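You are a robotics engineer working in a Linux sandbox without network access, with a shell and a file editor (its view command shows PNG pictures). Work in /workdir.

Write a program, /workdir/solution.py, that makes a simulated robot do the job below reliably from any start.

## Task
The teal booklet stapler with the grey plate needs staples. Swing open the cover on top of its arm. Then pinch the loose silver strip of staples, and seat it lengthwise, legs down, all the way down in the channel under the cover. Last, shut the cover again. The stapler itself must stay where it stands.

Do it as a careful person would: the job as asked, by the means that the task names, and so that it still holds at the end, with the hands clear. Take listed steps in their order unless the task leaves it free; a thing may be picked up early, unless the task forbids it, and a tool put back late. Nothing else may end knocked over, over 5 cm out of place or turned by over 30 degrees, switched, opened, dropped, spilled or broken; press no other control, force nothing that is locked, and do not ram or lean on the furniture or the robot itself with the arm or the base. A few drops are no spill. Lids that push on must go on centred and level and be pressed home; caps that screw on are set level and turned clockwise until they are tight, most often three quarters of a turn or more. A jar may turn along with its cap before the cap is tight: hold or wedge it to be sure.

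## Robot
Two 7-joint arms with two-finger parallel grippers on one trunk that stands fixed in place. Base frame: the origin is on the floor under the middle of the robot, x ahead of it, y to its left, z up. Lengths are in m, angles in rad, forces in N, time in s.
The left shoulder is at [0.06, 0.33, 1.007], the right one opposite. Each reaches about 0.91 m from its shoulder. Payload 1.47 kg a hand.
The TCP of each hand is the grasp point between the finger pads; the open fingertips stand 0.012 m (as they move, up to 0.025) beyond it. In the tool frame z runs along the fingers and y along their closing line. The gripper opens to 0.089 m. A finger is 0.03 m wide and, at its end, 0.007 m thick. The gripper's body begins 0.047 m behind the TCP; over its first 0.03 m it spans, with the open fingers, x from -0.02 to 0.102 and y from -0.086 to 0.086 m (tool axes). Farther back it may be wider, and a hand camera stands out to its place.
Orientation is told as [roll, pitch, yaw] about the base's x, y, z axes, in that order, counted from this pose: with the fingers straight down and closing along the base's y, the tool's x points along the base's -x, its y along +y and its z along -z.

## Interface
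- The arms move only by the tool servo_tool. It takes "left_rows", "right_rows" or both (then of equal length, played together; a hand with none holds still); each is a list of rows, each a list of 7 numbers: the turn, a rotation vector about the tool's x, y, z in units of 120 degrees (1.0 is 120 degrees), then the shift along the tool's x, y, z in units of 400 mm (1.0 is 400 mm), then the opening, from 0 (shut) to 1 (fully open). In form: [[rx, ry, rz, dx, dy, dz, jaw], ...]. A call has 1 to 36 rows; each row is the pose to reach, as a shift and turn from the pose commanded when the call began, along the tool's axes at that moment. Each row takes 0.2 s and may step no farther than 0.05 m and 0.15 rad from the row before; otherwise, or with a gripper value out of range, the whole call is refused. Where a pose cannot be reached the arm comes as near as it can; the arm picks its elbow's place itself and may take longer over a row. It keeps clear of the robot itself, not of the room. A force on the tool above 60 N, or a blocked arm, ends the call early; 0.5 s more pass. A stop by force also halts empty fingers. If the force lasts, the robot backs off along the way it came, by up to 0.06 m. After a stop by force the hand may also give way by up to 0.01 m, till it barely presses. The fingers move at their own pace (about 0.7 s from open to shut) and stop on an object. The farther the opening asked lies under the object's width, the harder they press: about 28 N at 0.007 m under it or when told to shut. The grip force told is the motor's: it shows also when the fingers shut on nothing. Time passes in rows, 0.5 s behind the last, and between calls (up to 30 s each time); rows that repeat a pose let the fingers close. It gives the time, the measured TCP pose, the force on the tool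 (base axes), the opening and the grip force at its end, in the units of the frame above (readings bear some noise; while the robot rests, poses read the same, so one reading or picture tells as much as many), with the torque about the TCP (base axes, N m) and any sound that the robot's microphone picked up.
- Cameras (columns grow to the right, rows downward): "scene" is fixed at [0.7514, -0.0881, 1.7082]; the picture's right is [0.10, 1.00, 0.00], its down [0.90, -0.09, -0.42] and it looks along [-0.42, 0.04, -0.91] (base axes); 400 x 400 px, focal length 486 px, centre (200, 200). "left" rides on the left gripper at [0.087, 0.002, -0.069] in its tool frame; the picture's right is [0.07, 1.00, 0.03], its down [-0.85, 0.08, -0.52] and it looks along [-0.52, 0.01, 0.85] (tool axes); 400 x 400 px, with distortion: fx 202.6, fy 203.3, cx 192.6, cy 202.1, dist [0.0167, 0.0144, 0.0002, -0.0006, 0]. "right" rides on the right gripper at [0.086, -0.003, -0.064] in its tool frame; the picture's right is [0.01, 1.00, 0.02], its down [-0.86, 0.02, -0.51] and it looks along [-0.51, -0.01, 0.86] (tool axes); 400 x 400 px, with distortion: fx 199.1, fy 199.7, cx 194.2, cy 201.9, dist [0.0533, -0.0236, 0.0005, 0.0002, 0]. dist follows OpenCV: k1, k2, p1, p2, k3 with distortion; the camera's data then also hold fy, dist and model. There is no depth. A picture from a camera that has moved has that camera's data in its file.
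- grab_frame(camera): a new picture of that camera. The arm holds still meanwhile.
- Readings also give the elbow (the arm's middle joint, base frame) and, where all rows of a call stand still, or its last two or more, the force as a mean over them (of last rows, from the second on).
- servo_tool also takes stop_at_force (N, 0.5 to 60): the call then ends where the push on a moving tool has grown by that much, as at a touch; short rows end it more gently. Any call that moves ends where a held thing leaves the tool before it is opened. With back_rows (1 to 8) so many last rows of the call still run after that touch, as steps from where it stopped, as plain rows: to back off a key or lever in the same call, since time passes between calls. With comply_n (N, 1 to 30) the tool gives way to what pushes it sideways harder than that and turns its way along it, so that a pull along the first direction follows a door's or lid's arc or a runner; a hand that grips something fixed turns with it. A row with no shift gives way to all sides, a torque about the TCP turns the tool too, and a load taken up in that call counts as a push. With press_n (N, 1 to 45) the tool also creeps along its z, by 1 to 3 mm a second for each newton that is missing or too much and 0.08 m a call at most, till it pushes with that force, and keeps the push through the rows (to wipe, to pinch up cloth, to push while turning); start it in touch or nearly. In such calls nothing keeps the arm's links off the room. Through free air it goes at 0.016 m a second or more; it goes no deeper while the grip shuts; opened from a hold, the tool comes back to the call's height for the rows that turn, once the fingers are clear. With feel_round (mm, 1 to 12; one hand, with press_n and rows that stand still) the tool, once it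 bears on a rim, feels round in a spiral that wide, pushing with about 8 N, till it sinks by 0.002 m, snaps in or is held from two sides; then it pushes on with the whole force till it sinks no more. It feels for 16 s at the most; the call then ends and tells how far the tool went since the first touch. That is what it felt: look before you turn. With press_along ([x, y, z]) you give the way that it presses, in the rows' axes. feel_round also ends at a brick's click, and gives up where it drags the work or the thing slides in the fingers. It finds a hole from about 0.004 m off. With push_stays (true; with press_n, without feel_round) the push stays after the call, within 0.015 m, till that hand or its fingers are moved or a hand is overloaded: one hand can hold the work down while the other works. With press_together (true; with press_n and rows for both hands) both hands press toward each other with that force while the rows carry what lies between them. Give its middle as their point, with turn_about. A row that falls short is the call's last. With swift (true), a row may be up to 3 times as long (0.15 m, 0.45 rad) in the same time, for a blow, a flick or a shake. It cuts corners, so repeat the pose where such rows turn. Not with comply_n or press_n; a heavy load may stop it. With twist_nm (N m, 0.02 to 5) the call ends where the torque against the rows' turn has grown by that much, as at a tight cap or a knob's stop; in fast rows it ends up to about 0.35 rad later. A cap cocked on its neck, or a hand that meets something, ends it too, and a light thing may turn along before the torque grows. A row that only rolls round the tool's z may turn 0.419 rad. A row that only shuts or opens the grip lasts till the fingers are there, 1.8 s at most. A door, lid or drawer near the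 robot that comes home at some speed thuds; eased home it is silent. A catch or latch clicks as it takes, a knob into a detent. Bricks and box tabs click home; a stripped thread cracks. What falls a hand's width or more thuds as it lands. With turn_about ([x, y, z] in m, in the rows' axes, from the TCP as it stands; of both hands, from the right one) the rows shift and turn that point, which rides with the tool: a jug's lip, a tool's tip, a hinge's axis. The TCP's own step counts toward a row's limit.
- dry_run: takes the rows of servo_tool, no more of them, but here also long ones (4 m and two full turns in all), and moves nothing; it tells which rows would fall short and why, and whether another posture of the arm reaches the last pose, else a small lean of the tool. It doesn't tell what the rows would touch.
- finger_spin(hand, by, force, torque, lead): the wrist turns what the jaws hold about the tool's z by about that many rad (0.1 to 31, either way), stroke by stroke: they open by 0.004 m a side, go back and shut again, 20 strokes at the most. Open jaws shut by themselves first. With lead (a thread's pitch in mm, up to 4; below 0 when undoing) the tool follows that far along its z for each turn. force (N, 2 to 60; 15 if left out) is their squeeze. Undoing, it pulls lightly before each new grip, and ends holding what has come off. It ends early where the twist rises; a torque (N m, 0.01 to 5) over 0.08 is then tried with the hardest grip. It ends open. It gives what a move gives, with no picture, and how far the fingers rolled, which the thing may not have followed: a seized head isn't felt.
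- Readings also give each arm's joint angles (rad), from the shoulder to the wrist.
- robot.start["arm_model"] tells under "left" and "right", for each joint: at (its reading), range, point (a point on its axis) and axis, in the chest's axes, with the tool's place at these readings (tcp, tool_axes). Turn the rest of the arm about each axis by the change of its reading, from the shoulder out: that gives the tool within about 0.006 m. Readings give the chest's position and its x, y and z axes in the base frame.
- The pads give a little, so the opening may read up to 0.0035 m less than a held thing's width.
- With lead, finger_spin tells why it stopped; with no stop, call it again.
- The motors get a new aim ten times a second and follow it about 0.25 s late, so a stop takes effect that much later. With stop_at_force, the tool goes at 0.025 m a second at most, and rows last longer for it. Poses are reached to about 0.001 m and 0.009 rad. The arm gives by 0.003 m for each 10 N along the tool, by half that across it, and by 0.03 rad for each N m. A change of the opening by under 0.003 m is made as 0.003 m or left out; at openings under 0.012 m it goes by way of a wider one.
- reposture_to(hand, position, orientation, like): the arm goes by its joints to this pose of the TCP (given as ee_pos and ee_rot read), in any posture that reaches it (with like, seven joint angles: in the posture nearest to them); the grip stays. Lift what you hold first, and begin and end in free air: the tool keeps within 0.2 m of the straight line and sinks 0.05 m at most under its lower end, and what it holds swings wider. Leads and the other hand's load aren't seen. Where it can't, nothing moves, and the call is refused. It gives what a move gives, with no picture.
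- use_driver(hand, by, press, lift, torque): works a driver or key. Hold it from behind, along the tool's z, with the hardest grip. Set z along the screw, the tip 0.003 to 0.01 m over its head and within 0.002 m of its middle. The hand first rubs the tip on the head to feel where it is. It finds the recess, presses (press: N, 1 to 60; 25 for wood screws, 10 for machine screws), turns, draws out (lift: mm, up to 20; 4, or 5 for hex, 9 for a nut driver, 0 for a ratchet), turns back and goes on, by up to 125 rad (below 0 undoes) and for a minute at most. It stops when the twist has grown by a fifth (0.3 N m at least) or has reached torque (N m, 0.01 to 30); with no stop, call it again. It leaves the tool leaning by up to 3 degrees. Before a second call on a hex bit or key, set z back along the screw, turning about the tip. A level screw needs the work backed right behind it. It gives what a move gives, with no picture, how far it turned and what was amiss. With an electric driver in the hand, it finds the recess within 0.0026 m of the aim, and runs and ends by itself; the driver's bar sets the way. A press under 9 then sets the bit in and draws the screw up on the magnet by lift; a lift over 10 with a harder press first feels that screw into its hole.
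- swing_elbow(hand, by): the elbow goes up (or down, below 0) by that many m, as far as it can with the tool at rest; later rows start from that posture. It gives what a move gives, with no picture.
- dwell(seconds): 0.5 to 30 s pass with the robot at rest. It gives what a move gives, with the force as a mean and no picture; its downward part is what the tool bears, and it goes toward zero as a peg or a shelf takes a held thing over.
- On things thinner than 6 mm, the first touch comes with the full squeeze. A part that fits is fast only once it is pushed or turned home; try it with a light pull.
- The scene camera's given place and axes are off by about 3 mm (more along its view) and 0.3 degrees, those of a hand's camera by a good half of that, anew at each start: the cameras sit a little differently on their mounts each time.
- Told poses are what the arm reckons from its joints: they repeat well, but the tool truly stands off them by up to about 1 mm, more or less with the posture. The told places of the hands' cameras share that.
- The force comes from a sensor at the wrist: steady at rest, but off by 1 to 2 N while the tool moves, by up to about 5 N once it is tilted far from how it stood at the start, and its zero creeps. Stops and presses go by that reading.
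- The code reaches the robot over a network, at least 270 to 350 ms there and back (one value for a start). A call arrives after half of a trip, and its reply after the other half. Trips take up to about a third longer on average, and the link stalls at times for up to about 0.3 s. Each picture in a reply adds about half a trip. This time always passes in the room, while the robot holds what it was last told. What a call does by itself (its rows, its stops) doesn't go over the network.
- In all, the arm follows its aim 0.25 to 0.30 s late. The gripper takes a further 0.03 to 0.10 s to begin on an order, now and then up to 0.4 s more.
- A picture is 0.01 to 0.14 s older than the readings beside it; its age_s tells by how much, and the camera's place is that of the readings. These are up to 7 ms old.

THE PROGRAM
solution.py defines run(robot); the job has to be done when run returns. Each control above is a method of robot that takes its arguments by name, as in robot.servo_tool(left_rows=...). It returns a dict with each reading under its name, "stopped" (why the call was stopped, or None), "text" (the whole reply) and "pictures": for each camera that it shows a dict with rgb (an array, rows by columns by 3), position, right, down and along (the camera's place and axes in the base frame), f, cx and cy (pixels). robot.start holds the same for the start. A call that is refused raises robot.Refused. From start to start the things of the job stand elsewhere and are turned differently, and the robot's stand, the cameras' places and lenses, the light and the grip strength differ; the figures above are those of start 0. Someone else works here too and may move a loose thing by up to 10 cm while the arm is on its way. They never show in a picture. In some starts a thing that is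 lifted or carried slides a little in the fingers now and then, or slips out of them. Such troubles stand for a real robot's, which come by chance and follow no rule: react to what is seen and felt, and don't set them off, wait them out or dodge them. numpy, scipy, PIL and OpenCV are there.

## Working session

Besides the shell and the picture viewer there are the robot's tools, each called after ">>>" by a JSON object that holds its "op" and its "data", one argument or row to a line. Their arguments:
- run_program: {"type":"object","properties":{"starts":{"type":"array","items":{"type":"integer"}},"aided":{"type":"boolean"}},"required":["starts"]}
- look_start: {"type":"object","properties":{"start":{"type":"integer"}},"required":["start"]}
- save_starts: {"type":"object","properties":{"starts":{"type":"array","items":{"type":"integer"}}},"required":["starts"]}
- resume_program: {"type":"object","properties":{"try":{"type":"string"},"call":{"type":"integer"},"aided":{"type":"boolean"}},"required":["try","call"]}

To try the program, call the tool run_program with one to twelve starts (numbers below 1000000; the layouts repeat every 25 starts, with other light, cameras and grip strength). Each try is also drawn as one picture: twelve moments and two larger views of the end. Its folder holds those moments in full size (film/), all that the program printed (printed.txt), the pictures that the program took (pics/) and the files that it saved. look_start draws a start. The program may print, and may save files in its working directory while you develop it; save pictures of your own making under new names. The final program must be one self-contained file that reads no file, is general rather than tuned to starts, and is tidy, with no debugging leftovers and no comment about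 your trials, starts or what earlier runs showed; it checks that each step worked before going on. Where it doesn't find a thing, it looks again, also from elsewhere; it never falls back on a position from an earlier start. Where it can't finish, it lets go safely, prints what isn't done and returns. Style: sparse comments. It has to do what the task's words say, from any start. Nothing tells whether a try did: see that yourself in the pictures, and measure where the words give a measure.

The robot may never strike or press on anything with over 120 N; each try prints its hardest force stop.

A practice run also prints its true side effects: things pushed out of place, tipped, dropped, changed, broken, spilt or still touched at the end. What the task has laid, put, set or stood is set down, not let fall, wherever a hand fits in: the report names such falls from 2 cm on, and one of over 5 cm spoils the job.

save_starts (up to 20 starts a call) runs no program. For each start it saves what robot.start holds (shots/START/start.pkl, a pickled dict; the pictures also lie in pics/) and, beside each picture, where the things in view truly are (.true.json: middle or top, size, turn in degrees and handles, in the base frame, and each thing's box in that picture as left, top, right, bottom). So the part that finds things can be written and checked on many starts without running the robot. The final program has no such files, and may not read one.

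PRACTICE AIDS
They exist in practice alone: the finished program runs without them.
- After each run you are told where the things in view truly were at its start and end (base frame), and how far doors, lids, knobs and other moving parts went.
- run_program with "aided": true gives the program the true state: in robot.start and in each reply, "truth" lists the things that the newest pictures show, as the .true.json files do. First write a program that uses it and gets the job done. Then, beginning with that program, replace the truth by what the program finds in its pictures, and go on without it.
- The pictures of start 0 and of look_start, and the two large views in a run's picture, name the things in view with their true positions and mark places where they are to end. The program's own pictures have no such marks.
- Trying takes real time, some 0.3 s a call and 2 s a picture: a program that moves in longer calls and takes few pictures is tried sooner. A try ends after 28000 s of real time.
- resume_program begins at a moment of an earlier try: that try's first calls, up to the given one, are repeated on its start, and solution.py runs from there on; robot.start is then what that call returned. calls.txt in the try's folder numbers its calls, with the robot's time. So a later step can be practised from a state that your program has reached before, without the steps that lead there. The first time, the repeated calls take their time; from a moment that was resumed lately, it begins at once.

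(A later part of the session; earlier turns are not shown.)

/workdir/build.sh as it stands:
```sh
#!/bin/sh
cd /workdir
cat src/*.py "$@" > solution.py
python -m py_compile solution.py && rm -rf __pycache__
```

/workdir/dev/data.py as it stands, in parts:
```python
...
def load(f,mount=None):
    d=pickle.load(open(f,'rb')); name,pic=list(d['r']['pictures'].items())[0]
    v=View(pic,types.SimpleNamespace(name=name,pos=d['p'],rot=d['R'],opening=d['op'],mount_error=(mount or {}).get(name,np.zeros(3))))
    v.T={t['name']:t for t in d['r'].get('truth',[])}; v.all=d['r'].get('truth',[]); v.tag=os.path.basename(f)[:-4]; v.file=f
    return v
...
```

```bash
cd /workdir; cat src/c_table.py src/d_strip.py src/e_hand.py
```

```text
# ---------------------------------------------------------------- the table and what stands on it

AREA = (0.25, -0.65), (0.95, 0.65)


def top_views(views, points):
    rgb, seen = zip(*(view.colours(points) for view in views))
    return np.array(rgb), np.array(seen)


def table_height(views):
    """The level at which the pictures agree best."""
    grid = Grid((0.42, -0.3), (0.78, 0.3), 0.004)

    def disagreement(z):
        rgb, seen = top_views(views, grid.at(z))
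        logs = np.log(rgb.sum(-1) + 20)
        detail = logs - ndimage.uniform_filter(logs, (1, 7, 7))
        seen = ndimage.minimum_filter(seen, (1, 7, 7))
        seen &= seen.sum(0) > 1
        return np.minimum(abs(detail - (detail * seen).sum(0) / np.maximum(seen.sum(0), 1)), 0.1)[seen].mean()

    rough = min(np.arange(0.70, 0.92, 0.005), key=disagreement)
    return min(rough + np.arange(-0.004, 0.0041, 0.001), key=disagreement)


def stapler_guesses(views, table, count=3):
    """Poses where a pale square has something teal behind it."""
    grid = Grid(*AREA, 0.005)
    rgb, seen = top_views(views, grid.at(table + PLATE_TOP - FOOT))
    top = masked_median(rgb, seen[..., None]).astype(np.float32)
    pale = np.log(top.min(-1) + 10)
    pale = np.clip((pale - np.median(pale[seen.sum(0) > 2])) / 0.4, 0, 1)
    teal = ((tealness(rgb) * seen).sum(0) / np.maximum(seen.sum(0), 1)).astype(np.float32)
    square = [(-0.03, 0.09, -0.075, 0.075, 1), (0.102, 0.12, -0.08, 0.08, -0.2),
              (-0.06, 0.1, 0.085, 0.1, -0.2), (-0.06, 0.1, -0.1, -0.085, -0.2),
              (-0.085, -0.067, 0.03, 0.08, -0.1), (-0.085, -0.067, -0.08, -0.03, -0.1)]
    bar = [(-0.16, -0.065, -0.02, 0.02, 1), (-0.16, 0.0, 0.05, 0.08, -0.3), (-0.16, 0.0, -0.08, -0.05, -0.3)]
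    yaws = np.arange(-180, 180, 4) * DEG
    scores = np.array([cv2.filter2D(pale, -1, patch_kernel(square, yaw, grid.step))
                       + cv2.filter2D(teal, -1, patch_kernel(bar, yaw, grid.step)) for yaw in yaws])
    for _ in range(count):
        k, i, j = np.unravel_index(np.argmax(scores), scores.shape)
        scores[:, np.linalg.norm(grid.xy - grid.xy[i, j], axis=-1) < 0.06] = -1
        yield np.array([*(grid.xy[i, j] - 0.15 * turn(Z, yaws[k])[:2, 0]), table - FOOT, yaws[k], 0.0])


class Table:
    """The table's level, its colour and the plate's in each camera, and how high things stand on it."""

    def __init__(self, views, stapler):
        self.z = stapler[2] + FOOT
        self.wood, self.grey = {}, {}
        around = Grid(stapler[:2] - [0.0, 0.3], stapler[:2] + [0.25, 0.3], 0.005).at(self.z)
        plate = stapler[:3] + Grid((0.13, -0.07), (0.24, 0.07), 0.005).at(PLATE_TOP) @ turn(Z, stapler[3]).T
        for hand in {view.hand for view in views}:
            for colours, points in ((self.wood, around), (self.grey, plate)):
                rgb, seen = top_views([view for view in views if view.hand == hand], points)
                colours[hand] = np.median(rgb[seen], 0) if seen.any() else np.full(3, 200.0)
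        self.grid = Grid(*AREA, 0.01)
        self.heights = self._relief(views)
        raised = (self.heights > 0.025) & ~np.any(over_stapler(stapler, self.grid.xy, 0.035), 0)
        self.obstacles = np.c_[self.grid.xy[raised], self.heights[raised]]
        rgb, seen = top_views(views, self.grid.at(self.z))
        grey, off = (masked_median(np.array(a), seen) for a in zip(*map(self.greyness, views, rgb)))
        self.wooden = (abs(grey) < 0.5) & (off < 0.4) & seen.any(0) & ~raised

    def bare(self, point):
        """The share of bare wood round a point."""
        return self.wooden[np.linalg.norm(self.grid.xy - point[:2], axis=-1) < 0.04].sum() / 50

    def greyness(self, view, rgb):
        """Colour as a step from wood (0) to grey (1), and how far it lies off that line."""
        wood = chroma(self.wood[view.hand])
        span = chroma(self.grey[view.hand]) - wood
        tint = (chroma(rgb) - wood) / np.linalg.norm(span)
        return tint @ unit(span), np.linalg.norm(np.cross(tint, unit(span)), axis=-1)

    def _relief(self, views):
        """Stereo between the pictures; a spot counts where several of them find it raised."""
        plan = Grid(np.subtract(AREA[0], 0.1), np.add(AREA[1], 0.1), 0.005)
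        rgb, seen = top_views(views, plan.at(self.z))
        woods = np.array([self.wood[view.hand] for view in views], np.float32)[:, None, None]
        looks = 2 * (chroma(rgb) - chroma(woods)) + np.log((rgb + 20) / (woods + 20))
        looks -= 0.6 * ndimage.uniform_filter(looks * seen[..., None], (1, 9, 9, 1))
        looks = np.concatenate([looks, seen[..., None]], -1).astype(np.float32)
        levels = np.r_[-self.z, -0.65, -0.5, -0.35, -0.2, -0.1, np.arange(0, 0.285, 0.01)]
        support = np.zeros((len(levels), *self.grid.xy.shape[:2]), int)
        eyes = np.array([view.origin - [*plan.low, self.z] for view in views])

        def mismatch(own, others, level):
            total, weight = 0.0, 1e-6
            for other in others:
                mine, theirs = 1 - level / eyes[[own, other], 2]
                shift = (eyes[own] * (1 - mine) - eyes[other] * (1 - theirs))[1::-1] / plan.step
                moved = cv2.warpAffine(looks[other], np.c_[np.eye(2) * mine, shift] / theirs, seen.shape[:0:-1],
                                       flags=cv2.INTER_LINEAR | cv2.WARP_INVERSE_MAP)
                both = ((moved[..., 3] > 0.99) & seen[own]).astype(np.float32)
                miss = cv2.transform(cv2.absdiff(moved, looks[own]), np.array([[1, 1, 1, 0]]) / 3)
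                total, weight = total + np.minimum(miss, 0.4) * both, weight + both
            total, weight = cv2.blur(total, (7, 7)), cv2.blur(weight, (7, 7))
            return np.where(weight > 1.7, total / weight, float(level != 0))

        for own, eye in enumerate(eyes):
            others = np.argsort(np.linalg.norm(eyes - eye, axis=1))[1:6]
            costs = np.array([mismatch(own, others, level) for level in levels])
            best = costs.argmin(0)
            raised = costs.min(0) < np.minimum(0.75 * costs[levels <= 0].min(0) - 0.012, 0.25)
            raised &= seen[own] & (best < len(levels) - 1)
            xy = eye[:2] + (plan.xy[raised] - plan.low - eye[:2]) * (1 - levels[best[raised], None] / eye[2])
            cells = np.c_[best[raised], (xy + plan.low - self.grid.low) / self.grid.step]
            counts = np.histogramdd(cells, [np.arange(n + 1) - 0.5 for n in support.shape])[0]
            support += ndimage.uniform_filter(counts, 3) * 27 > 4.5
        return ((support > 2) * np.maximum(levels, 0)[:, None, None]).max(0)


# ---------------------------------------------------------------- the strip of staples

LENGTH, WIDTH, HEIGHT = 0.052, 0.013, 0.006
Strip = collections.namedtuple("Strip", "score foot yaw")


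def best_places(rate, grid, z, count):
    """The places and headings that a function of the heading rates best."""
    yaws = np.arange(0, 180, 4) * DEG
    best, heading = np.full(grid.xy.shape[:2], -1.0), np.zeros(grid.xy.shape[:2])
    for yaw in yaws:
        score = rate(yaw)
        heading[score > best] = yaw
        best = np.maximum(best, score)
    found = []
    for _ in range(count):
        cell = np.unravel_index(np.argmax(best), best.shape)
        found.append(Strip(best[cell], np.array([*grid.xy[cell], z]), heading[cell]))
        best[np.linalg.norm(grid.xy - grid.xy[cell], axis=-1) < 0.05] = -1
    return found


def patch_means(image, patches, yaw, step):
    image = image.astype(np.float32)
    return np.array([cv2.filter2D(image, -1, patch_kernel([(*patch, 1)], yaw, step)) for patch in patches])


def over_stapler(pose, xy, margin=0.0):
    """Which points lie over the plate, and which over the base or the arm."""
    x, y = np.moveaxis((xy - pose[:2]) @ turn(Z, pose[3])[:2, :2], -1, 0)
    plate = (x > PLATE[0] - margin) & (x < PLATE[1] + margin) & (abs(y) < PLATE[3] + margin)
    return plate, (x > -0.013 - margin) & (x < 0.155 + margin) & (abs(y) < 0.022 + margin)


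def strips_from_afar(views, table, stapler, count=4):
    """Small grey bars on bare wood, the likeliest first."""
    grid = Grid((0.33, -0.55), (0.88, 0.6), 0.002)
    rgb, seen = top_views(views, grid.at(table.z + HEIGHT))
    grey, off = (masked_median(np.array(a), seen) for a in zip(*map(table.greyness, views, rgb)))
    silver = np.clip(np.minimum(grey, 2.6 - grey) - 2 * np.maximum(off - 0.45, 0), -0.2, 1)
    silver[np.any(over_stapler(stapler, grid.xy, 0.003), 0)] = -1
    strange = np.minimum(np.maximum(grey, off - 0.3), 1.5)
    a, b = LENGTH / 2, WIDTH / 2
    inner = [(0.002 - a, 0, -0.0045, 0.0045), (0, a - 0.002, -0.0045, 0.0045)]
    outer = [(-a, a, b + 0.002, b + 0.008), (-a, a, -b - 0.008, -b - 0.002),
             (a + 0.002, a + 0.01, -b, b), (-a - 0.01, -a - 0.002, -b, b)]

    def rate(yaw):
        around = patch_means(strange, outer, yaw, grid.step)
        return patch_means(silver, inner, yaw, grid.step).min(0) - 0.5 * around.max(0) - 0.5 * around.mean(0)

    return best_places(rate, grid, table.z, count)


def strip_outline(view, table, grid, z, size, allowed, on_wood):
    """The plain patch that is edged all round like the top of the strip, lying at level z."""
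    rgb, seen = view.colours(grid.at(z + size[1]))
    looks = np.log(rgb + 12) + 2 * chroma(rgb)
    slopes = np.stack([ndimage.gaussian_filter(looks, (0.9, 0.9, 0), order) for order in ((1, 0, 0), (0, 1, 0))], -1)
    seen = ndimage.binary_erosion(seen, iterations=3)
    busy = np.where(seen, np.tanh(np.linalg.norm(slopes, axis=(-1, -2)) / 0.1), 0.7)
    grey, off = table.greyness(view, rgb)
    a, b, rim = LENGTH / 2, size[0] / 2, 0.0008
    core = [(0.004 - a, a - 0.004, -max(b - 0.0035, rim), max(b - 0.0035, rim))]
    sides = [(x0, x1, y - rim, y + rim) for y in (-b, b) for x0, x1 in ((0.001 - a, 0), (0, a - 0.001))]
    ends = [(x - rim, x + rim, 0.001 - b, b - 0.001) for x in (-a, a)]
    beside = [(-a, a, y - 0.002, y + 0.002) for y in (-b - 0.005, b + 0.005)]

    def rate(yaw):
        along, across = np.moveaxis(np.linalg.norm(slopes @ turn(Z, yaw)[:2, :2], axis=-2), -1, 0)
        edges = np.concatenate([patch_means(np.where(seen, np.tanh((p - q) / 0.05), 0.3), patches, yaw, grid.step)
                                for p, q, patches in ((across, along, sides), (along, across, ends))])
        score = 0.5 * edges.min(0) + 0.5 * edges.mean(0) - 0.5 * patch_means(busy, core, yaw, grid.step)[0]
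        score -= patch_means(np.clip(np.maximum(off - 0.7, grey - 2.2), 0, 0.5), core, yaw, grid.step)[0]
        if on_wood:
            inside, *around = patch_means(grey, core + beside, yaw, grid.step)
            score -= np.clip(0.35 - inside + np.min(around, 0), 0, 0.3)
        return np.where(allowed, score, -1)

    return best_places(rate, grid, z, 1)[0]


def strip_from_near(view, table, stapler, centre, radius):
    """The best match within a radius: flat or on its side, on the table or on the plate."""
    grid = Grid(centre[:2] - radius - 0.035, centre[:2] + radius + 0.035, 0.001)
    near = np.linalg.norm(grid.xy - centre[:2], axis=-1) < radius
    plate, base = over_stapler(stapler, grid.xy)
    floors = [(table.z, near & ~plate & ~base, True), (table.z + PLATE_TOP - FOOT, near & plate & ~base, False)]
    found = [strip_outline(view, table, grid, z, size, allowed, on_wood)
             for z, allowed, on_wood in floors if allowed.any() for size in ((WIDTH, HEIGHT), (HEIGHT, WIDTH))]
    return max(found + [Strip(-1.0, centre, 0.0)], key=lambda strip: strip.score)


# ---------------------------------------------------------------- the hands

FULLY_OPEN, TIP = 0.0889, 0.0257
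# The hand as balls: x, y, z in the tool's axes, and radius.
BALLS = np.array([(0, 0.012, 0.008, 0.018), (0, -0.012, 0.008, 0.018), (0, 0.03, -0.035, 0.024),
                  (0, -0.03, -0.035, 0.024), (0, 0.025, -0.085, 0.042), (0, -0.025, -0.085, 0.042),
                  (0.08, 0, -0.068, 0.027), (0, 0, -0.13, 0.05), (0, 0, -0.18, 0.05), (0, 0, -0.24, 0.05)])


class Setback(Exception):
    """A step did not go as planned."""


def facing(heading, lean=0.0):
    """Tool axes with the camera toward the heading, and the fingers leaning that way from straight down."""
    return turn(Z, heading) @ turn(Y, -lean) @ np.diag([1.0, -1.0, -1.0])


class Hand:
    def __init__(self, robot, name):
        self.robot, self.name = robot, name
        self.side = 1 if name == "left" else -1
        self.shoulder = np.array([0.06, 0.33 * self.side, 1.007])
        self.mount_error, self.tare = np.zeros(3), np.zeros(3)
        self.read(robot.start)
        self.aim, self.aim_rot, self.width = self.pos, self.rot, FULLY_OPEN

    def read(self, reply):
        self.pos = np.array(reply[self.name + "_ee_pos"], float)
        self.rot = Rotation.from_euler("xyz", reply[self.name + "_ee_rot"]).as_matrix() @ facing(np.pi)
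        self.force = np.array(reply[self.name + "_wrist_force"], float)
        self.opening = reply[self.name + "_opening"]
        self.text = reply.get("text") or ""

    def look(self):
        return View(self.robot.grab_frame(camera=self.name)["pictures"][self.name], self)

    def bearing(self, pos):
        return np.arctan2(pos[1] - self.shoulder[1], pos[0] - self.shoulder[0])

    def wrist(self, pos, rot):
        back = pos - 0.247 * rot[:, 2]
        return back + 0.076 * unit(rot[:, :2] @ ((self.shoulder - back) @ rot[:, :2]))

    def spare_reach(self, pos, rot):
        return 0.649 - np.linalg.norm(self.wrist(pos, rot) - self.shoulder)

    def within_reach(self, pos, rot):
        """The place, drawn toward the shoulder as far as needed."""
        inward = -turn(Z, self.bearing(pos))[:, 0]
        places = (pos + gap * inward for gap in np.arange(0, 0.4, 0.002))
        return next((place for place in places if self.spare_reach(place, rot) > 0.004), pos)

    def _tilt_and_heading(self, pos, rot):
        tilt = unit(np.cross(-Z, rot[:, 2])) * np.arctan2(np.hypot(*rot[:2, 2]), -rot[2, 2])
        camera = turn(tilt, -1) @ rot[:, 0]
        middle = self.bearing(pos) - 0.2 * self.side
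        return np.array([*tilt[:2], middle + wrap(np.arctan2(camera[1], camera[0]) - middle)])

    def path(self, stops, step=0.04, rows=1):
        """Poses on straight lines through the stops, turning the way that the wrist allows."""
        poses = [(self.aim, self.aim_rot)]
        for stop in stops:
            a, b = (np.r_[pose[0], self._tilt_and_heading(*pose)] for pose in (poses[-1], stop))
            count = int(max(np.linalg.norm((b - a)[:3]) / step, np.linalg.norm((b - a)[3:]) / 0.115)) + 1
            poses += [(p[:3], turn([p[3], p[4], 0], 1) @ facing(p[5]))
                      for p in np.linspace(a, b, max(count, rows) + 1)[1:]]
        return poses[1:]

    def rows(self, poses):
        return [np.r_[Rotation.from_matrix(self.aim_rot.T @ rot).as_rotvec() / (120 * DEG),
                      (pos - self.aim) @ self.aim_rot / 0.4, self.width / FULLY_OPEN].tolist() for pos, rot in poses]

    def follow(self, poses):
        servo({self: poses})

    def move(self, pos, rot=None, step=0.04):
        self.follow(self.path([(pos, self.aim_rot if rot is None else rot)], step))

    def settle(self, pos, rot):
        """Move, then take out what the arm is off by."""
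        self.move(pos, rot, step=0.01)
        for _ in range(2):
            if np.linalg.norm((pos - self.pos)[:2]) > 0.0006:
                self.move(self.aim + pos - self.pos)

    def grip(self, width):
        self.width = width
        self.follow([(self.aim, self.aim_rot)])

    def touch(self, shift, force=2.0, step=0.0012):
        """Advance until something is felt; tells whether it was."""
        start, way = self.aim, unit(shift)
        try:
            servo({self: self.path([(start + shift, self.aim_rot)], step)}, stop_at_force=force)
        except Setback as reason:
            if "force" not in str(reason):
                raise
            self.aim = start + way * ((self.pos - start) @ way)
            return True
        return False

    def push(self, force):
        """Tension the arm so that the tool pushes with about this force."""
        axes = turn(Z, self.bearing(self.pos))
        give = axes @ np.array([[0.6, 0, 0.34], [0, 0.5, 0], [0.34, 0, 0.83]]) @ axes.T / 1000
        poses = self.path([(self.aim + give @ (force + self.force - self.tare), self.aim_rot)], step=0.003)
        self.follow(poses + 3 * poses[-1:])

    def relax(self):
        if np.linalg.norm(self.aim - self.pos) > 0.003:
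            self.move(self.pos, step=0.005)


def servo(paths, **options):
    """Play one path for each hand given."""
    robot = next(iter(paths)).robot
    for first in range(0, max(map(len, paths.values())), 36):
        parts = {hand: poses[first:first + 36] for hand, poses in paths.items()}
        reply = robot.servo_tool(**{hand.name + "_rows": hand.rows(part) for hand, part in parts.items()}, **options)
        trouble = reply["stopped"] or ("out of reach" in reply["text"] and "a pose was out of reach")
        for hand, part in parts.items():
            hand.read(reply)
            hand.aim, hand.aim_rot = (hand.pos, hand.rot) if trouble else part[-1]
        if trouble:
            raise Setback(trouble)


def move_both(goals):
    rows = max(len(hand.path([goal])) for hand, goal in goals.items())
    servo({hand: hand.path([goal], rows=rows) for hand, goal in goals.items()})
```

```bash
cd /workdir; cat src/f_job.py
```

```text
# ---------------------------------------------------------------- the job

Grasp = collections.namedtuple("Grasp", "hand pos rot width direct")
LEVER, WIDE_OPEN, SEAT, PROBE = 0.135, 96 * DEG, 0.102, 0.068


class Job:
    def __init__(self, robot):
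        self.hands = self.left, self.right = Hand(robot, "left"), Hand(robot, "right")
        self.stapler = self.table = None
        self.leads = []

    # Looking round

    def survey(self, shift=0.0):
        move_both({hand: (np.array([0.40, 0.21 * hand.side, 1.17]), hand.aim_rot) for hand in self.hands})
        views = []
        for row, x in enumerate((0.42, 0.52, 0.62)):
            for y in np.array([0.14, 0.0, -0.14]) * (-1) ** row:
                rot = facing(0, 30 * DEG)
                move_both({hand: (hand.within_reach(np.array([x + shift, y + 0.21 * hand.side, 1.18]), rot), rot)
                           for hand in self.hands})
                views += [hand.look() for hand in self.hands]
        return views

    def find_things(self, attempt):
        views = self.survey(shift=(0.0, -0.06, 0.05)[attempt % 3])
        for hand in self.hands:
            own = [view for view in views if view.hand == hand.name]
            offset = mount_offset(own)
            hand.mount_error = hand.mount_error + offset
            for view in own:
                view.origin = view.origin + view.tool @ offset
        for guess in stapler_guesses(views, table_height(views)):
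            guess[4] = cover_angle(views, guess)
            pose, agreement = fit_stapler(views, guess, [0.02, 0.02, 0.02, 0.2, 0.2])
            if agreement > 0.55:
                self.stapler, self.table = pose, Table(views, pose)
                self.leads = strips_from_afar(views, self.table, pose)
                return
        raise Setback("the stapler was not found")

    def refit(self, views, slack=(0.004, 0.004, 0.001, 0.03, 0.05)):
        pose, agreement = fit_stapler(views, self.stapler, slack, reaches=(10, 7, 5, 3, 2.5))
        if agreement < 0.4:
            raise Setback("the stapler is not as it was last seen")
        self.stapler = pose

    def on_stapler(self, part, point):
        return self.stapler[:3] + part_axes(self.stapler)[part] @ point

    # Getting about

    def clearance(self, hand, poses):
        """The least gap between the hand at these poses and what stands on the table."""
        ticks = np.linspace(0, 0.155, 9)
        tops = np.array([self.on_stapler(part, (x, y, z)) for x in ticks for y in (-0.014, 0.014)
                         for part, z in (("arm", RIM), ("cover", 0.006))])
        tops = np.vstack([tops, self.table.obstacles])
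        gaps = []
        for pos, rot in poses:
            offsets = np.vstack([pos + BALLS[:, :3] @ rot.T, hand.wrist(pos, rot)])[:, None] - tops
            offsets[..., 2] = np.maximum(offsets[..., 2], 0)
            gaps.append(np.min(np.linalg.norm(offsets, axis=-1).min(1) - np.r_[BALLS[:, 3], 0.05]))
        return min(gaps)

    def travel(self, hand, pos, rot):
        """Go up, across at the lowest level that is clear, and down."""
        lowest, safe = max(hand.aim[2], pos[2]), self.table.z + 0.32
        wanted = min(0.04, self.clearance(hand, [(hand.aim, hand.aim_rot), (pos, rot)]) - 0.004)
        for level in [*np.arange(lowest, safe, 0.02), max(lowest, safe)]:
            stops = [(hand.within_reach(np.array([*p[:2], level]), r), r)
                     for p, r in ((hand.aim, hand.aim_rot), (pos, rot))]
            poses = [(hand.within_reach(p, r), r) for p, r in hand.path(stops + [(pos, rot)], step=0.03)]
            if self.clearance(hand, poses) >= wanted:
                break
        hand.follow(poses)

    def park(self, hand):
        home = np.array([0.36, 0.42 * hand.side, 1.17])
        if np.linalg.norm(hand.aim - home) > 0.02:
            self.travel(hand, home, facing(0, 15 * DEG))

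    def withdraw(self):
        """Let go, and take both hands away."""
        for hand in sorted(self.hands, key=lambda hand: -hand.pos[2]):
            hand.relax()
            if hand.width > 0 and hand.opening > hand.width + 0.002:
                hand.grip(min(hand.opening + 0.015, FULLY_OPEN))
            if self.table:
                if hand.pos[2] < self.table.z + 0.25:
                    hand.move(hand.within_reach(hand.aim - 0.04 * hand.rot[:, 2], hand.aim_rot), step=0.015)
                self.park(hand)

    # The cover

    def hold_pose(self, hand):
        heading = self.stapler[3]
        rot = turn(turn(Z, heading) @ X, -22 * DEG * hand.side) @ facing(heading + 15 * DEG * hand.side)
        return self.on_stapler("base", (0.17, 0.045 * hand.side, PLATE_TOP + 0.004)) - TIP * rot[:, 2], rot

    def cover_axes(self, angle):
        return part_axes([*self.stapler[:4], angle])["cover"]

    def pinch_pose(self, angle, back=0.0):
        rot = facing(self.stapler[3], 35 * DEG + 0.75 * max(angle - 55 * DEG, 0))
        return self.stapler[:3] + LEVER * self.cover_axes(angle)[:, 0] - (0.017 + back) * rot[:, 2], rot

    def pinched_angle(self, hand):
        x, _, z = (hand.pos + 0.017 * hand.rot[:, 2] - self.stapler[:3]) @ self.cover_axes(0)
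        return np.arctan2(z, x)

    def stroke_pose(self, angle):
        """The shut fingertips lying against the top of the cover."""
        rot, axes = facing(self.stapler[3], 35 * DEG), self.cover_axes(angle)
        tip = axes @ (LEVER, 0, 0.0065 + 0.015 * abs(rot[:, 0] @ axes[:, 2]))
        return self.stapler[:3] + tip - TIP * rot[:, 2], rot

    def above_hold(self, hand):
        return self.on_stapler("base", (0.09, 0.115 * hand.side, 0.25))

    def above_cover(self, hand):
        return self.on_stapler("base", (-0.08, 0.03 * hand.side, 0.27))

    def hold_plate(self):
        """One hand presses the plate down. Returns that hand and the free one."""
        holder, worker = self.hands
        if min(holder.spare_reach(*self.hold_pose(holder)), worker.spare_reach(*self.pinch_pose(0))) < 0.015:
            holder, worker = worker, holder
        self.park(worker)
        pos, rot = self.hold_pose(holder)
        holder.width = 0.0
        holder.follow(holder.path([(self.above_hold(holder), rot), (pos + 0.012 * Z, rot)]))
        holder.tare = holder.force
        if not holder.touch(-0.025 * Z, force=3, step=0.002):
            raise Setback("the plate was not felt")
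        for force in (8, 18, 32):
            holder.push(-force * Z)
        return holder, worker

    def let_go(self, holder, worker):
        """Take the hands off, and see how the cover stands."""
        worker.move(worker.aim - 0.05 * worker.rot[:, 2], step=0.02)
        views = [worker.look()]
        worker.move(self.above_cover(worker))
        self.park(worker)
        holder.relax()
        holder.follow(holder.path([(pos, holder.aim_rot) for pos in (holder.aim + 0.03 * Z, self.above_hold(holder))]))
        views.append(holder.look())
        self.stapler[4] = cover_angle(views, self.stapler)
        self.refit(views)

    def open_cover(self, attempt):
        holder, worker = self.hold_plate()
        pos, rot = self.pinch_pose(self.stapler[4], back=0.05)
        worker.width = 0.046
        worker.follow(worker.path([(self.above_cover(worker), rot), (pos, rot)]))
        self.refit([worker.look()])
        worker.move(*self.pinch_pose(self.stapler[4]), step=0.012)
        worker.tare = worker.force
        worker.grip(0.027)
        if not 0.029 < worker.opening < 0.036:
            raise Setback("the fingers missed the cover")

        start = self.pinched_angle(worker)
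        for pull in np.arange(3, 43, 3):
            if pull > 20:
                holder.push(-min(1.6 * pull, 50) * Z)
            worker.push(pull * self.cover_axes(start)[:, 2])
            if self.pinched_angle(worker) > start + 3 * DEG:
                break
        else:
            raise Setback("the cover does not give")
        worker.follow(worker.path(map(self.pinch_pose, np.linspace(self.pinched_angle(worker), WIDE_OPEN, 28)[1:])))
        self.stapler[4] = self.pinched_angle(worker)
        worker.relax()
        worker.grip(0.05)
        self.let_go(holder, worker)
        if self.stapler[4] < 85 * DEG:
            raise Setback("the cover did not stay open")

    def shut_cover(self, attempt):
        holder, worker = self.hold_plate()
        start = self.stapler[4] + 6 * DEG
        pos, rot = self.stroke_pose(start + 6 * DEG)
        worker.width = 0.0
        worker.follow(worker.path([(self.above_cover(worker), rot), (pos + 0.05 * Z, rot), self.stroke_pose(start)]))
        worker.tare = worker.force
        worker.follow(worker.path(map(self.stroke_pose, np.arange(3 * DEG, start, 3 * DEG)[::-1])))
        clicked = "click" in worker.text
        for press in np.arange(6, 46, 3):
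            if clicked:
                break
            worker.push(-press * self.cover_axes(0)[:, 2])
            clicked = "click" in worker.text
        worker.move(*self.stroke_pose(5 * DEG), step=0.004)
        self.stapler[4] = 0.0
        self.let_go(holder, worker)
        if self.stapler[4] > (4 if clicked else 1) * DEG:
            raise Setback("the cover did not latch")

    # The strip

    def channel_pose(self, x, height):
        """The fingertips square to the channel, this far along it and this high over its rim."""
        return self.on_stapler("arm", (x, 0, RIM + height + TIP)), facing(self.stapler[3], SLOPE)

    def grasps(self, strip):
        """Ways to pinch the strip, each with its merit. Only an upright one by the sides leads straight on."""
        for hand, quarter, lean in itertools.product(self.hands, range(4), np.arange(0, 41, 8) * DEG):
            heading = strip.yaw + quarter * np.pi / 2
            rot = facing(heading, lean)
            pos = strip.foot + 0.015 * np.sin(lean) * Z - TIP * rot[:, 2]
            twist = abs(wrap(heading - hand.bearing(pos)))
            if twist < 145 * DEG and hand.spare_reach(pos + 0.015 * Z, rot) > 0.005:
                direct = quarter % 2 == 0 and lean == 0 and hand.spare_reach(*self.channel_pose(SEAT, 0.03)) > 0.005
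                room = self.clearance(hand, [(pos, rot)])
                merit = direct + 10 * min(room, 0.04) + 60 * min(room, 0.005) - 0.08 * twist - 0.5 * lean
                merit += 2 * min(hand.spare_reach(pos, rot), 0.08) + 0.05 * np.trace(rot.T @ hand.aim_rot) / 2
                yield merit, Grasp(hand, pos, rot, LENGTH if quarter % 2 else WIDTH, direct)

    def best_grasp(self, strip):
        options = list(self.grasps(strip))
        if not options:
            raise Setback("the strip is out of reach")
        return max(options, key=lambda option: option[0])[1]

    def hover(self, grasp, height):
        hand = grasp.hand
        self.park(self.right if hand is self.left else self.left)
        hand.width = FULLY_OPEN if height > 0.1 else grasp.width + 0.019
        self.travel(hand, hand.within_reach(grasp.pos + height * Z, grasp.rot), grasp.rot)
        return hand.look()

    def sight_strip(self):
        """Look from near at each place where the strip may lie."""
        while self.leads:
            lead = self.leads[0]
            if any(self.grasps(lead)):
                for height, radius in ((0.08, 0.03), (0.19, 0.13)):
                    view = self.hover(self.best_grasp(lead), height)
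                    strip = strip_from_near(view, self.table, self.stapler, lead.foot, radius)
                    if strip.score > 0.55:
                        self.leads = [strip]
                        return strip
            self.leads.pop(0)
        self.withdraw()
        self.left.width = self.right.width = FULLY_OPEN
        self.leads = strips_from_afar(self.survey(), self.table, self.stapler)
        raise Setback("the strip was not found")

    def reach_strip(self):
        """Bring the open fingers just over the strip, wherever it lies by then."""
        for _ in range(5):
            strip = self.sight_strip()
            grasp = self.best_grasp(strip)
            seen = strip_from_near(self.hover(grasp, 0.012), self.table, self.stapler, strip.foot, 0.02)
            if seen.score > 0.5 and np.linalg.norm(seen.foot - strip.foot) < 0.008:
                spin = turn(Z, wrap(seen.yaw - strip.yaw, np.pi))
                return grasp._replace(pos=seen.foot + spin @ (grasp.pos - strip.foot), rot=spin @ grasp.rot)
        raise Setback("the strip was not where it had been seen")

    def lift_strip(self, grasp):
        hand = grasp.hand
        hand.settle(grasp.pos + 0.009 * Z, grasp.rot)
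        if not hand.touch(-0.02 * Z) or hand.pos[2] > grasp.pos[2] + 0.0045:
            raise Setback("the fingers did not reach the table beside the strip")
        hand.move(hand.aim + (0.002 if grasp.direct else 0.001) * Z)
        hand.grip(grasp.width - 0.005)
        hand.move(hand.within_reach(hand.aim + 0.02 * Z, grasp.rot), step=0.008)
        self.check_held(grasp)

    def check_held(self, grasp):
        if abs(grasp.hand.opening - grasp.width) > 0.002:
            raise Setback("the strip is not in the fingers")

    def bring_nearer(self, grasp):
        """Set the strip down where it can be pinched upright."""
        hand, strip = grasp.hand, self.leads[0]
        spots = [strip._replace(foot=self.on_stapler("base", (x, y, FOOT)))
                 for x in (0.05, 0.09, 0.13, 0.17, 0.21) for y in (-0.16, -0.125, 0.125, 0.16)]

        def merit(spot):
            pose = grasp.pos + spot.foot - strip.foot, grasp.rot
            return (max((m for m, _ in self.grasps(spot)), default=-9) + 20 * min(self.clearance(hand, [pose]), 0.04)
                    + 50 * min(hand.spare_reach(*pose), 0.02) + 2 * self.table.bare(spot.foot)
                    - np.linalg.norm(spot.foot - strip.foot))

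        spot = max(spots, key=merit)
        self.travel(hand, grasp.pos + spot.foot - strip.foot + 0.03 * Z, grasp.rot)
        self.check_held(grasp)
        hand.touch(-0.045 * Z)
        hand.grip(grasp.width + 0.015)
        hand.move(hand.aim + 0.03 * Z)
        self.leads = [spot]

    def lay_in(self, grasp):
        hand = grasp.hand
        self.travel(hand, *self.channel_pose(SEAT, 0.03))
        for height in (0.007, 0.006):
            self.check_held(grasp)
            self.refit([hand.look()])
            hand.settle(*self.channel_pose(SEAT, height))
        if not hand.touch(0.014 * hand.aim_rot[:, 2], step=0.001):
            raise Setback("the channel's rim was not felt")
        hand.grip(0.0175)
        hand.move(*self.channel_pose(SEAT, 0.04), step=0.01)
        hand.look()

    def check_seated(self, hand):
        """Press lightly into the channel with the shut fingertips, and feel how high the strip lies."""
        hand.width = 0.0
        hand.move(*self.channel_pose(PROBE, 0.02))
        hand.settle(*self.channel_pose(PROBE, 0.009))
        felt = hand.touch(0.022 * hand.aim_rot[:, 2], force=3, step=0.001)
        level = (hand.pos - self.stapler[:3]) @ part_axes(self.stapler)["arm"][:, 2] - TIP
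        print("probe", felt, level)
        hand.move(*self.channel_pose(PROBE, 0.02), step=0.01)
        hand.move(*self.channel_pose(SEAT, 0.03))
        if not felt or abs(level - FLOOR - HEIGHT) > 0.003:
            raise Setback("the strip does not lie flat in the channel")

    def seat_strip(self, attempt):
        for _ in range(3):
            grasp = self.reach_strip()
            self.lift_strip(grasp)
            try:
                if grasp.direct:
                    self.lay_in(grasp)
                    return self.check_seated(grasp.hand)
                self.bring_nearer(grasp)
            except Setback:
                self.leads = [self.leads[0]._replace(foot=np.array([*grasp.hand.pos[:2], self.table.z]))]
                raise
        raise Setback("the strip cannot be pinched upright")


def run(robot):
    job = Job(robot)
    steps = [("find the stapler", job.find_things, 3), ("open the cover", job.open_cover, 3),
             ("seat the strip", job.seat_strip, 6), ("shut the cover", job.shut_cover, 3)]
    for done, (name, step, attempts) in enumerate(steps):
        for attempt in range(attempts):
            try:
                step(attempt)
                break
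            except (Setback, robot.Refused) as reason:
                print(f"Could not {name}: {reason}.")
                job.withdraw()
        else:
            print("Not done: " + ", ".join(step[0] for step in steps[done:]) + ".")
            return
    job.withdraw()
    print("The stapler is loaded and shut.")
```

```bash
cd /workdir; cat dev/rec.py; cat dev/res2.py; cat dev/sh.py; ls runs | tail -8; ls shots | head -40 | tr '\n' ' '; ls shots/3 shots/3/*; cat dev/data.py
```

```text
# ================= dev only
import pickle, sys, time, traceback
np.set_printoptions(suppress=True, precision=4, linewidth=200)
_T = {}
_log = None
def L(*a): print(*a, file=_log); _log.flush()
def _true_pose():
    T = _T
    if 'stapler cover' not in T: return None
    c = T['stapler cover']; piv = np.array(c['pivot']); a = np.radians(c['now'])
    if 'yaw0' not in T:
        pts = [np.array(T[k][f]).reshape(-1)[:2] - piv[:2] for k, f in (('stapler arm', 'handles'), ('booklet stapler', 'centre'), ('stapler magazine', 'top')) if k in T]
        if a < 0.6: pts.append(np.array(c['handles'][0][:2]) - piv[:2])
        if not pts: return None
        d = sum(p * np.linalg.norm(p) for p in pts)
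    return np.array([*piv, np.arctan2(d[1], d[0]), a])
class Rec:
    def __init__(s, robot): s.r = robot; s.start = robot.start; s.Refused = robot.Refused; s.n = 0; s.t = 0
    def __getattr__(s, k):
        def call(**kw):
            r = getattr(s.r, k)(**kw); s.n += 1
            new = {t['name']: t for t in r.get('truth', [])}; _T.update(new)
            who = '/'.join(f.name for f in traceback.extract_stack() if f.name in Job.__dict__ or f.name in ('touch', 'push', 'grip', 'settle', 'relax'))
            s.t = r.get('time', s.t); line = '%d t%.1f %s' % (s.n, s.t, who)
            for h in ('left', 'right'):
                if h + '_rows' in kw and k == 'servo_tool':
                    line += ' %s%d p%s f%s op%.4f' % (h[0], len(kw[h + '_rows']), np.round(np.array(r[h + '_ee_pos']) * 1000, 1), np.array(r[h + '_wrist_force']), r[h + '_opening'])
            if k != 'servo_tool': line += ' ' + k
            tp = _true_pose()
            if tp is not None:
                if 'stapler cover' in new: line += ' cov%.0f' % _T['stapler cover']['now']
                if 'stapler arm' in new and _T['stapler arm']['now']: line += ' arm%.0f' % _T['stapler arm']['now']
                if 'strip of staples' in new:
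                    t = _T['strip of staples']; q = (t['centre'] - tp[:3]) @ part_axes(tp)['arm'] * 1000
                    line += ' strip%s yaw%.0f tilt%.0f' % (('@%s' % np.int32(np.round(q))) if abs(q[1]) < 20 and q[0] < 170 else np.int32(np.array(t['centre']) * 1000), t['yaw'], t['tilt'])
            line += ''.join(' ## ' + l[:110] for l in r['text'].split('\n') if k == 'servo_tool' and not l.startswith(('time', 'left_', 'right_', 'chest', 'left joints', 'right joints')))
            L(line); s.last = r
            return r
        return call
_look = Hand.look
def look(self):
    v = _look(self)
    pickle.dump(dict(r=self.robot.last, p=self.pos, R=self.rot, op=self.opening, mount=self.mount_error), open('v%03d.pkl' % self.robot.n, 'wb'))
    return v
Hand.look = look
_fit = fit_stapler
def fit_stapler(views, guess, *a, **k):
    p, ag = _fit(views, guess, *a, **k); tp = _true_pose(); K = [1e3, 1e3, 1e3, 57.3, 57.3]
    L('   fit', np.round(p * K, 1), 'd', np.round((p - guess) * K, 1), 'ag %.2f' % ag, '' if tp is None else 'err %s' % np.round((p - tp) * K, 1))
    return p, ag
_near = strip_from_near
def strip_from_near(*a):
    s = _near(*a); L('   near r%.2f' % a[4], '%.2f' % s.score, np.round(s.foot * 1000, 1), round(s.yaw / DEG), *s[3:]); return s
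_afar = strips_from_afar
def strips_from_afar(*a):
    S = _afar(*a); L('   afar', [('%.2f' % s.score, np.round(s.foot * 1000).tolist(), round(s.yaw / DEG)) for s in S])
    pickle.dump(dict(table={k: v for k, v in a[1].__dict__.items() if k != 'grid'}, stapler=a[2]), open('table.pkl', 'wb')); return S
_run = run
def run(robot):
    global _log
    _log = open('log.txt', 'w')
    _run(Rec(robot))


def setup(robot, lw=0.0, rw=0.05):
    global _log
    _log = open('log.txt', 'w')
    robot = Rec(robot); job = Job(robot); job.left.width, job.right.width = lw, rw
    job.left.look(); robot.grab_frame(camera='scene'); job.stapler = _true_pose(); job.stapler[2] -= 0.001
    job.table = type('T', (), dict(z=job.stapler[2] + FOOT, obstacles=np.zeros((0, 3))))
    return robot, job
def sx():
    if 'strip of staples' not in _T: return 29
    t = _T['strip of staples']; tp = _true_pose()
    return 'IN' if t['centre'][2] < 0 else int(round(((t['centre'] - tp[:3]) @ part_axes(tp)['arm'])[0] * 1000))
def watch(robot, tag, n=5):
    out = [sx()]
    for k in range(n):
        robot.dry_run(left_rows=[[0, 0, 0, 0, 0, 0, 0.5]]); out.append(sx())
    print(tag, 'cov%.1f' % _T['stapler cover']['now'], 'arm%.1f' % _T['stapler arm']['now'], *(out if len(set(out)) > 1 else out[:1]), end=' | ')
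def away(job):
    for h in sorted(job.hands, key=lambda h: -h.pos[2]):
        h.relax(); h.move(h.aim + [-0.02, 0, 0.08]); h.move(np.array([0.3, 0.6 * h.side, 1.25]), facing(h.side * 90 * DEG, 10 * DEG))
def s3():
    t = _T['strip of staples']; tp = _true_pose(); q = np.round((t['centre'] - tp[:3]) @ part_axes(tp)['arm'] * 1000)
    return '%d/%d/%d,%d' % (*q, round(wrap(t['yaw'] * DEG - tp[3], np.pi) / DEG))
def edge_pose(job, x, z, lean, y=0.0):
    rot = facing(job.stapler[3], lean); s = -1 if lean < SLOPE - 0.01 else 0
    return job.on_stapler('arm', (x, y, z)) - rot @ [0.015 * s * -1, 0, TIP], rot
import sys,re
# usage: sh.py run pattern [first last]
L=open(f'/workdir/runs/{sys.argv[1]}/log.txt').read().split('\n')
pat=sys.argv[2] if len(sys.argv)>2 else '.'; a,b=(map(int,sys.argv[3:5]) if len(sys.argv)>4 else (29,9999))
n=0; last=''
for l in L:
    if l and l[0].isdigit(): n=int(l.split()[0])
    if not(a<=n<=b and re.search(pat,l)): continue
    l=re.sub(r' +',' ',l).replace('[ ','[').replace(' ]',']')
    l=re.sub(r'^(\d+) t(\d+)\.\d (\S*/)?(\w+/\w+)',r'\1 t\2 \4',l).replace('grab_frame','').replace('the force on the tool changed by as much as was asked','force')
    l=re.sub(r'; the command.*','',l)
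    m=re.search(r' strip[@\[].*tilt\d+',l)
    if m:
        if m.group()==last: l=l.replace(last,'')
        last=m.group()
    print(l)
061_start3
062_start28
063_start3
064_start3
065_start28
066_start28
067_start28
068_start3
0 1 10 10024 1007 11 12 123407 13 14 15 16 17 18 19 2 20 2012 21 22 23 234512 24 25 26 27 28 29 3 30 3017 31 32 33 34 345617 35 36 37 38 shots/3/start.pkl

shots/3:
pics
start.pkl

shots/3/pics:
000_left.json
000_left.png
000_left.true.json
000_right.json
000_right.png
000_right.true.json
000_scene.json
000_scene.png
000_scene.true.json
import pickle,glob,os,sys,time,types
import numpy as np
np.set_printoptions(suppress=True,precision=4,linewidth=200)
for f in sorted(glob.glob('/workdir/src/[a-d]_*.py')): exec(compile(open(f).read(),f,'exec'))
def load(f,mount=None):
    d=pickle.load(open(f,'rb')); name,pic=list(d['r']['pictures'].items())[0]
    v=View(pic,types.SimpleNamespace(name=name,pos=d['p'],rot=d['R'],opening=d['op'],mount_error=(mount or {}).get(name,np.zeros(3))))
    v.T={t['name']:t for t in d['r'].get('truth',[])}; v.all=d['r'].get('truth',[]); v.tag=os.path.basename(f)[:-4]; v.file=f
    return v
def true_pose(T):
    c=T['stapler cover']; piv=np.array(c['pivot']); a=np.radians(c['now'])
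    pts=[np.array(T[k][f]).reshape(-1)[:2]-piv[:2] for k,f in (('stapler arm','handles'),('booklet stapler','centre'),('stapler magazine','top'),('stapler arm','centre')) if k in T]
    if a<0.6: pts.append(np.array(c['handles'][0][:2])-piv[:2])
    if not pts: return None
    d=sum(p*np.linalg.norm(p) for p in pts)
    return np.array([*piv,np.arctan2(d[1],d[0]),a])
def save(ims,cols,f='/workdir/dev/m.png'):
    ims=[np.dstack([i]*3) if i.ndim==2 else i for i in ims]
    h=max(i.shape[0] for i in ims);w=max(i.shape[1] for i in ims)
    o=np.zeros((h*((len(ims)+cols-1)//cols),w*cols,3),np.uint8)
    for k,i in enumerate(ims): o[k//cols*h:k//cols*h+i.shape[0],k%cols*w:k%cols*w+i.shape[1]]=np.clip(i,0,255)
    cv2.imwrite(f,o[...,::-1])
```

```bash
cd /workdir; python -c "
import json
for t in json.load(open('shots/3/pics/000_scene.true.json')):
    if isinstance(t,dict) and 'stap' in t['name']: print(t)
    elif not isinstance(t,dict): print(t)
"
sed -i 's/self.obstacles = np.c_\[self.grid.xy\[raised\], self.heights\[raised\]\]/self.obstacles = np.c_[self.grid.xy[raised], self.z + self.heights[raised]]/' src/c_table.py
sed -i '/print("probe", felt, level)/d' src/f_job.py
./build.sh
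```

```text
time_s
things
```

>>> {"op": "run_program", "data": {
  "starts": [201,213]
}}

```text
start 201: the program ran to its end; ended at 226 s after 102 calls; force stops 0; side effects: none; picture: runs/069_start201/film.png
truly, at the start (base frame, m): stapler cover middle [0.515, -0.012, 0.879], turned to 15.4 degrees (shut 0.0, open 100.0); strip of staples middle [0.581, 0.221, 0.798], turned -114.0 degrees; stapler magazine top [0.532, -0.012, 0.843], turned 91.0 degrees; book middle [0.581, -0.261, 0.897], turned 30.0 degrees; stapler arm middle [0.532, -0.012, 0.842], turned to -0.0 degrees (shut 0.0, open 11.0)
truly, at the end (base frame, m): stapler cover middle [0.521, -0.012, 0.86], turned to -0.0 degrees (shut 0.0, open 100.0); stapler magazine top [0.531, -0.011, 0.843], turned 91.0 degrees; book middle [0.581, -0.261, 0.897], turned 30.0 degrees; bottle of craft paint middle [0.616, 0.378, 0.843], turned -78.0 degrees
truly, parts that move: stapler cover turns from 0 (shut) to 100 (open) degrees: 15.4 at the start, -0 to 100 on the way, -0 at the end; stapler arm turns from 0 (shut) to 11 (open) degrees: -0 at the start, -0 to -0 on the way, -0 at the end; embosser lever turns from 0 (shut) to 20 (open) degrees: -0 at the start, -0 to -0 on the way, -0 at the end; postal scale tare button slides from 0 (shut) to 2 (open) mm: -0 at the start, -0 to -0 on the way, -0 at the end; tag punch lever turns from 0 (shut) to 22 (open) degrees: -0 at the start, -0 to -0 on the way, -0 at the end
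The stapler is loaded and shut.

start 213: the program ran to its end; ended at 243 s after 111 calls; force stops 0; side effects: none; picture: runs/069_start213/film.png
truly, at the start (base frame, m): stapler cover middle [0.528, 0.032, 0.884], turned to 15.4 degrees (shut 0.0, open 100.0); strip of staples middle [0.607, 0.326, 0.803], turned -89.0 degrees; stapler magazine top [0.545, 0.033, 0.847], turned 92.0 degrees; bottle of craft paint middle [0.483, 0.249, 0.848], turned 151.0 degrees; stapler arm middle [0.545, 0.033, 0.847], turned to -0.0 degrees (shut 0.0, open 11.0); book middle [0.477, 0.514, 0.901], turned 100.0 degrees
truly, at the end (base frame, m): stapler cover middle [0.535, 0.033, 0.864], turned to -0.0 degrees (shut 0.0, open 100.0); stapler magazine top [0.545, 0.033, 0.847], turned 92.0 degrees; book middle [0.477, 0.514, 0.901], turned 100.0 degrees; bottle of craft paint middle [0.483, 0.249, 0.848], turned 151.0 degrees
truly, parts that move: stapler cover turns from 0 (shut) to 100 (open) degrees: 15.4 at the start, -0 to 100 on the way, -0 at the end; stapler arm turns from 0 (shut) to 11 (open) degrees: -0 at the start, -0 to 6.9 on the way, -0 at the end; embosser lever turns from 0 (shut) to 20 (open) degrees: -0 at the start, -0 to -0 on the way, -0 at the end; postal scale tare button slides from 0 (shut) to 2 (open) mm: -0 at the start, -0 to -0 on the way, -0 at the end; tag punch lever turns from 0 (shut) to 22 (open) degrees: -0 at the start, -0 to -0 on the way, -0 at the end
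The stapler is loaded and shut.
```

```bash
cd /workdir; python -c "
import json
for t in json.load(open('shots/3/pics/000_scene.true.json'))['things']:
    if 'stap' in t['name']: print(t)
"; cat runs/068_start3/log.txt | cut -c1-220; cat dev/x8.py
```

```text
{'name': 'stapler cover', 'centre': [0.502, 0.011, 0.869], 'handles': [[0.577, 0.015, 0.882]], 'moves': 'turns', 'axis': [0.05, -1.0, 0.0], 'pivot': [0.425, 0.007, 0.853], 'now': -0.0, 'shut_open': [0.0, 100.0], 'box': [193, 245, 247, 302]}
{'name': 'strip of staples', 'centre': [0.465, 0.22, 0.808], 'size': [0.052, 0.013, 0.006], 'yaw': 164.0, 'tilt': 0, 'foot_top_z': [0.805, 0.811], 'box': [270, 201, 283, 223]}
{'name': 'stapler magazine', 'top': [0.511, 0.012, 0.852], 'size': [0.018, 0.09], 'yaw': 93.0}
{'name': 'stapler arm', 'centre': [0.511, 0.012, 0.851], 'handles': [[0.546, 0.013, 0.882]], 'moves': 'turns', 'axis': [-0.05, 1.0, 0.0], 'pivot': [0.438, 0.008, 0.84], 'now': -0.0, 'shut_open': [0.0, 11.0]}
1 t0.0  grab_frame cov97 strip@[102  -1  -7] yaw-177 tilt11
2 t0.0  grab_frame cov97 strip@[102  -1  -7] yaw-177 tilt11
3 t145.1  l1 p[533.6  13.  896.6] f[0.1 0.1 0.2] op0.0127 cov97 strip@[113   0  -3] yaw-176 tilt11
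4 t147.4 touch l11 p[535.4  13.4 892.7] f[-0.3 -0.1  0.7] op0.0127 cov97 strip@[114   0  -6] yaw-176 tilt11 ## stopped in row 8 (left hand): the force on the tool changed by as much as was asked; the commanded pose now l
5 t147.4  grab_frame cov97 strip@[114   0  -6] yaw-176 tilt11
6 t152.1  r13 p[325.5   0.7 958.8] f[0.9 0.6 0.2] op0.0000 cov97 strip@[114   0  -6] yaw-176 tilt11
7 t154.9  r10 p[387.    4.3 986.8] f[0.9 0.4 0. ] op0.0000 cov80 strip@[114   0  -6] yaw-176 tilt11
8 t154.9  dry_run cov80 strip@[114   0  -6] yaw-176 tilt11
9 t157.1  l4 p[ 492.1  211.2 1049.8] f[0.3 0.1 0. ] op0.0192 r4 p[505.8  10.9 931.9] f[ 1.2  0.3 -0.1] op0.0000 cov2 strip@[ 29  -1 -15] yaw-179 tilt11
10 t157.1  dry_run cov2 strip@[ 29  -1 -15] yaw-179 tilt11
11 t157.1  dry_run cov2 strip@[ 29  -1 -15] yaw-179 tilt11
12 t157.1  dry_run cov2 strip@[ 29  -1 -15] yaw-179 tilt11
13 t157.1  dry_run cov2 strip@[ 29  -1 -15] yaw-179 tilt11
14 t157.1  dry_run cov2 strip@[ 29  -1 -15] yaw-179 tilt11
15 t157.1  dry_run cov2 strip@[ 29  -1 -15] yaw-179 tilt11
16 t160.3  l3 p[ 471.6  210.9 1129.6] f[ 0.   0.1 -0.3] op0.0192 cov2 strip@[ 29  -1 -15] yaw-179 tilt11
17 t164.1  l14 p[ 297.2  599.7 1251. ] f[-0.3  0.6  0. ] op0.0192 cov2 strip@[ 29  -1 -15] yaw-179 tilt11
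18 t165.7  r3 p[ 486.1   10.8 1012.1] f[1.2 0.2 0. ] op0.0000 cov2 strip@[ 29  -1 -15] yaw-179 tilt11
19 t170.2  r18 p[ 299.  -601.6 1250.1] f[-0.4  0.2 -0.8] op0.0000 cov2 strip@[ 29  -1 -15] yaw-179 tilt11
def stroke(job, angle, lean, r):
    rot, axes = facing(job.stapler[3], lean), job.cover_axes(angle)
    return job.stapler[:3] + axes @ (r, 0, 0.0065 + 0.015 * abs(rot[:, 0] @ axes[:, 2])) - TIP * rot[:, 2], rot
def run(robot):
    robot, job = setup(robot, 0.008); H, W = job.hands
    A = part_axes(job.stapler)['arm']; ex, ey, n = A.T
    H.move(*job.channel_pose(0.115, 0.005)); H.touch(-0.01 * n, step=0.001); H.look(); print(s3())
    S = lambda a: stroke(job, a * DEG, 55 * DEG, 0.12); W.width = 0
    pos, rot = S(110)
    W.follow(W.path([(job.on_stapler('base', (-0.12, -0.06, 0.2)), rot), S(110)]))
    W.follow(W.path(map(S, np.arange(107, 77, -3)))); watch(robot, 'pre %s %s' % (W.force, H.force), 1)
    H.width = 0.019; p, R = H.aim, H.aim_rot
    left = [(p + n * z + ey * y, R) for y, z in ((0.06, 0.05), (0.17, 0.13), (0.2, 0.16), (0.2, 0.16))]
    right = [S(76), S(38), S(0), S(15)]
    servo({H: left, W: right}, swift=True); print(robot.t); watch(robot, 'go', 6)
    away(job)
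```

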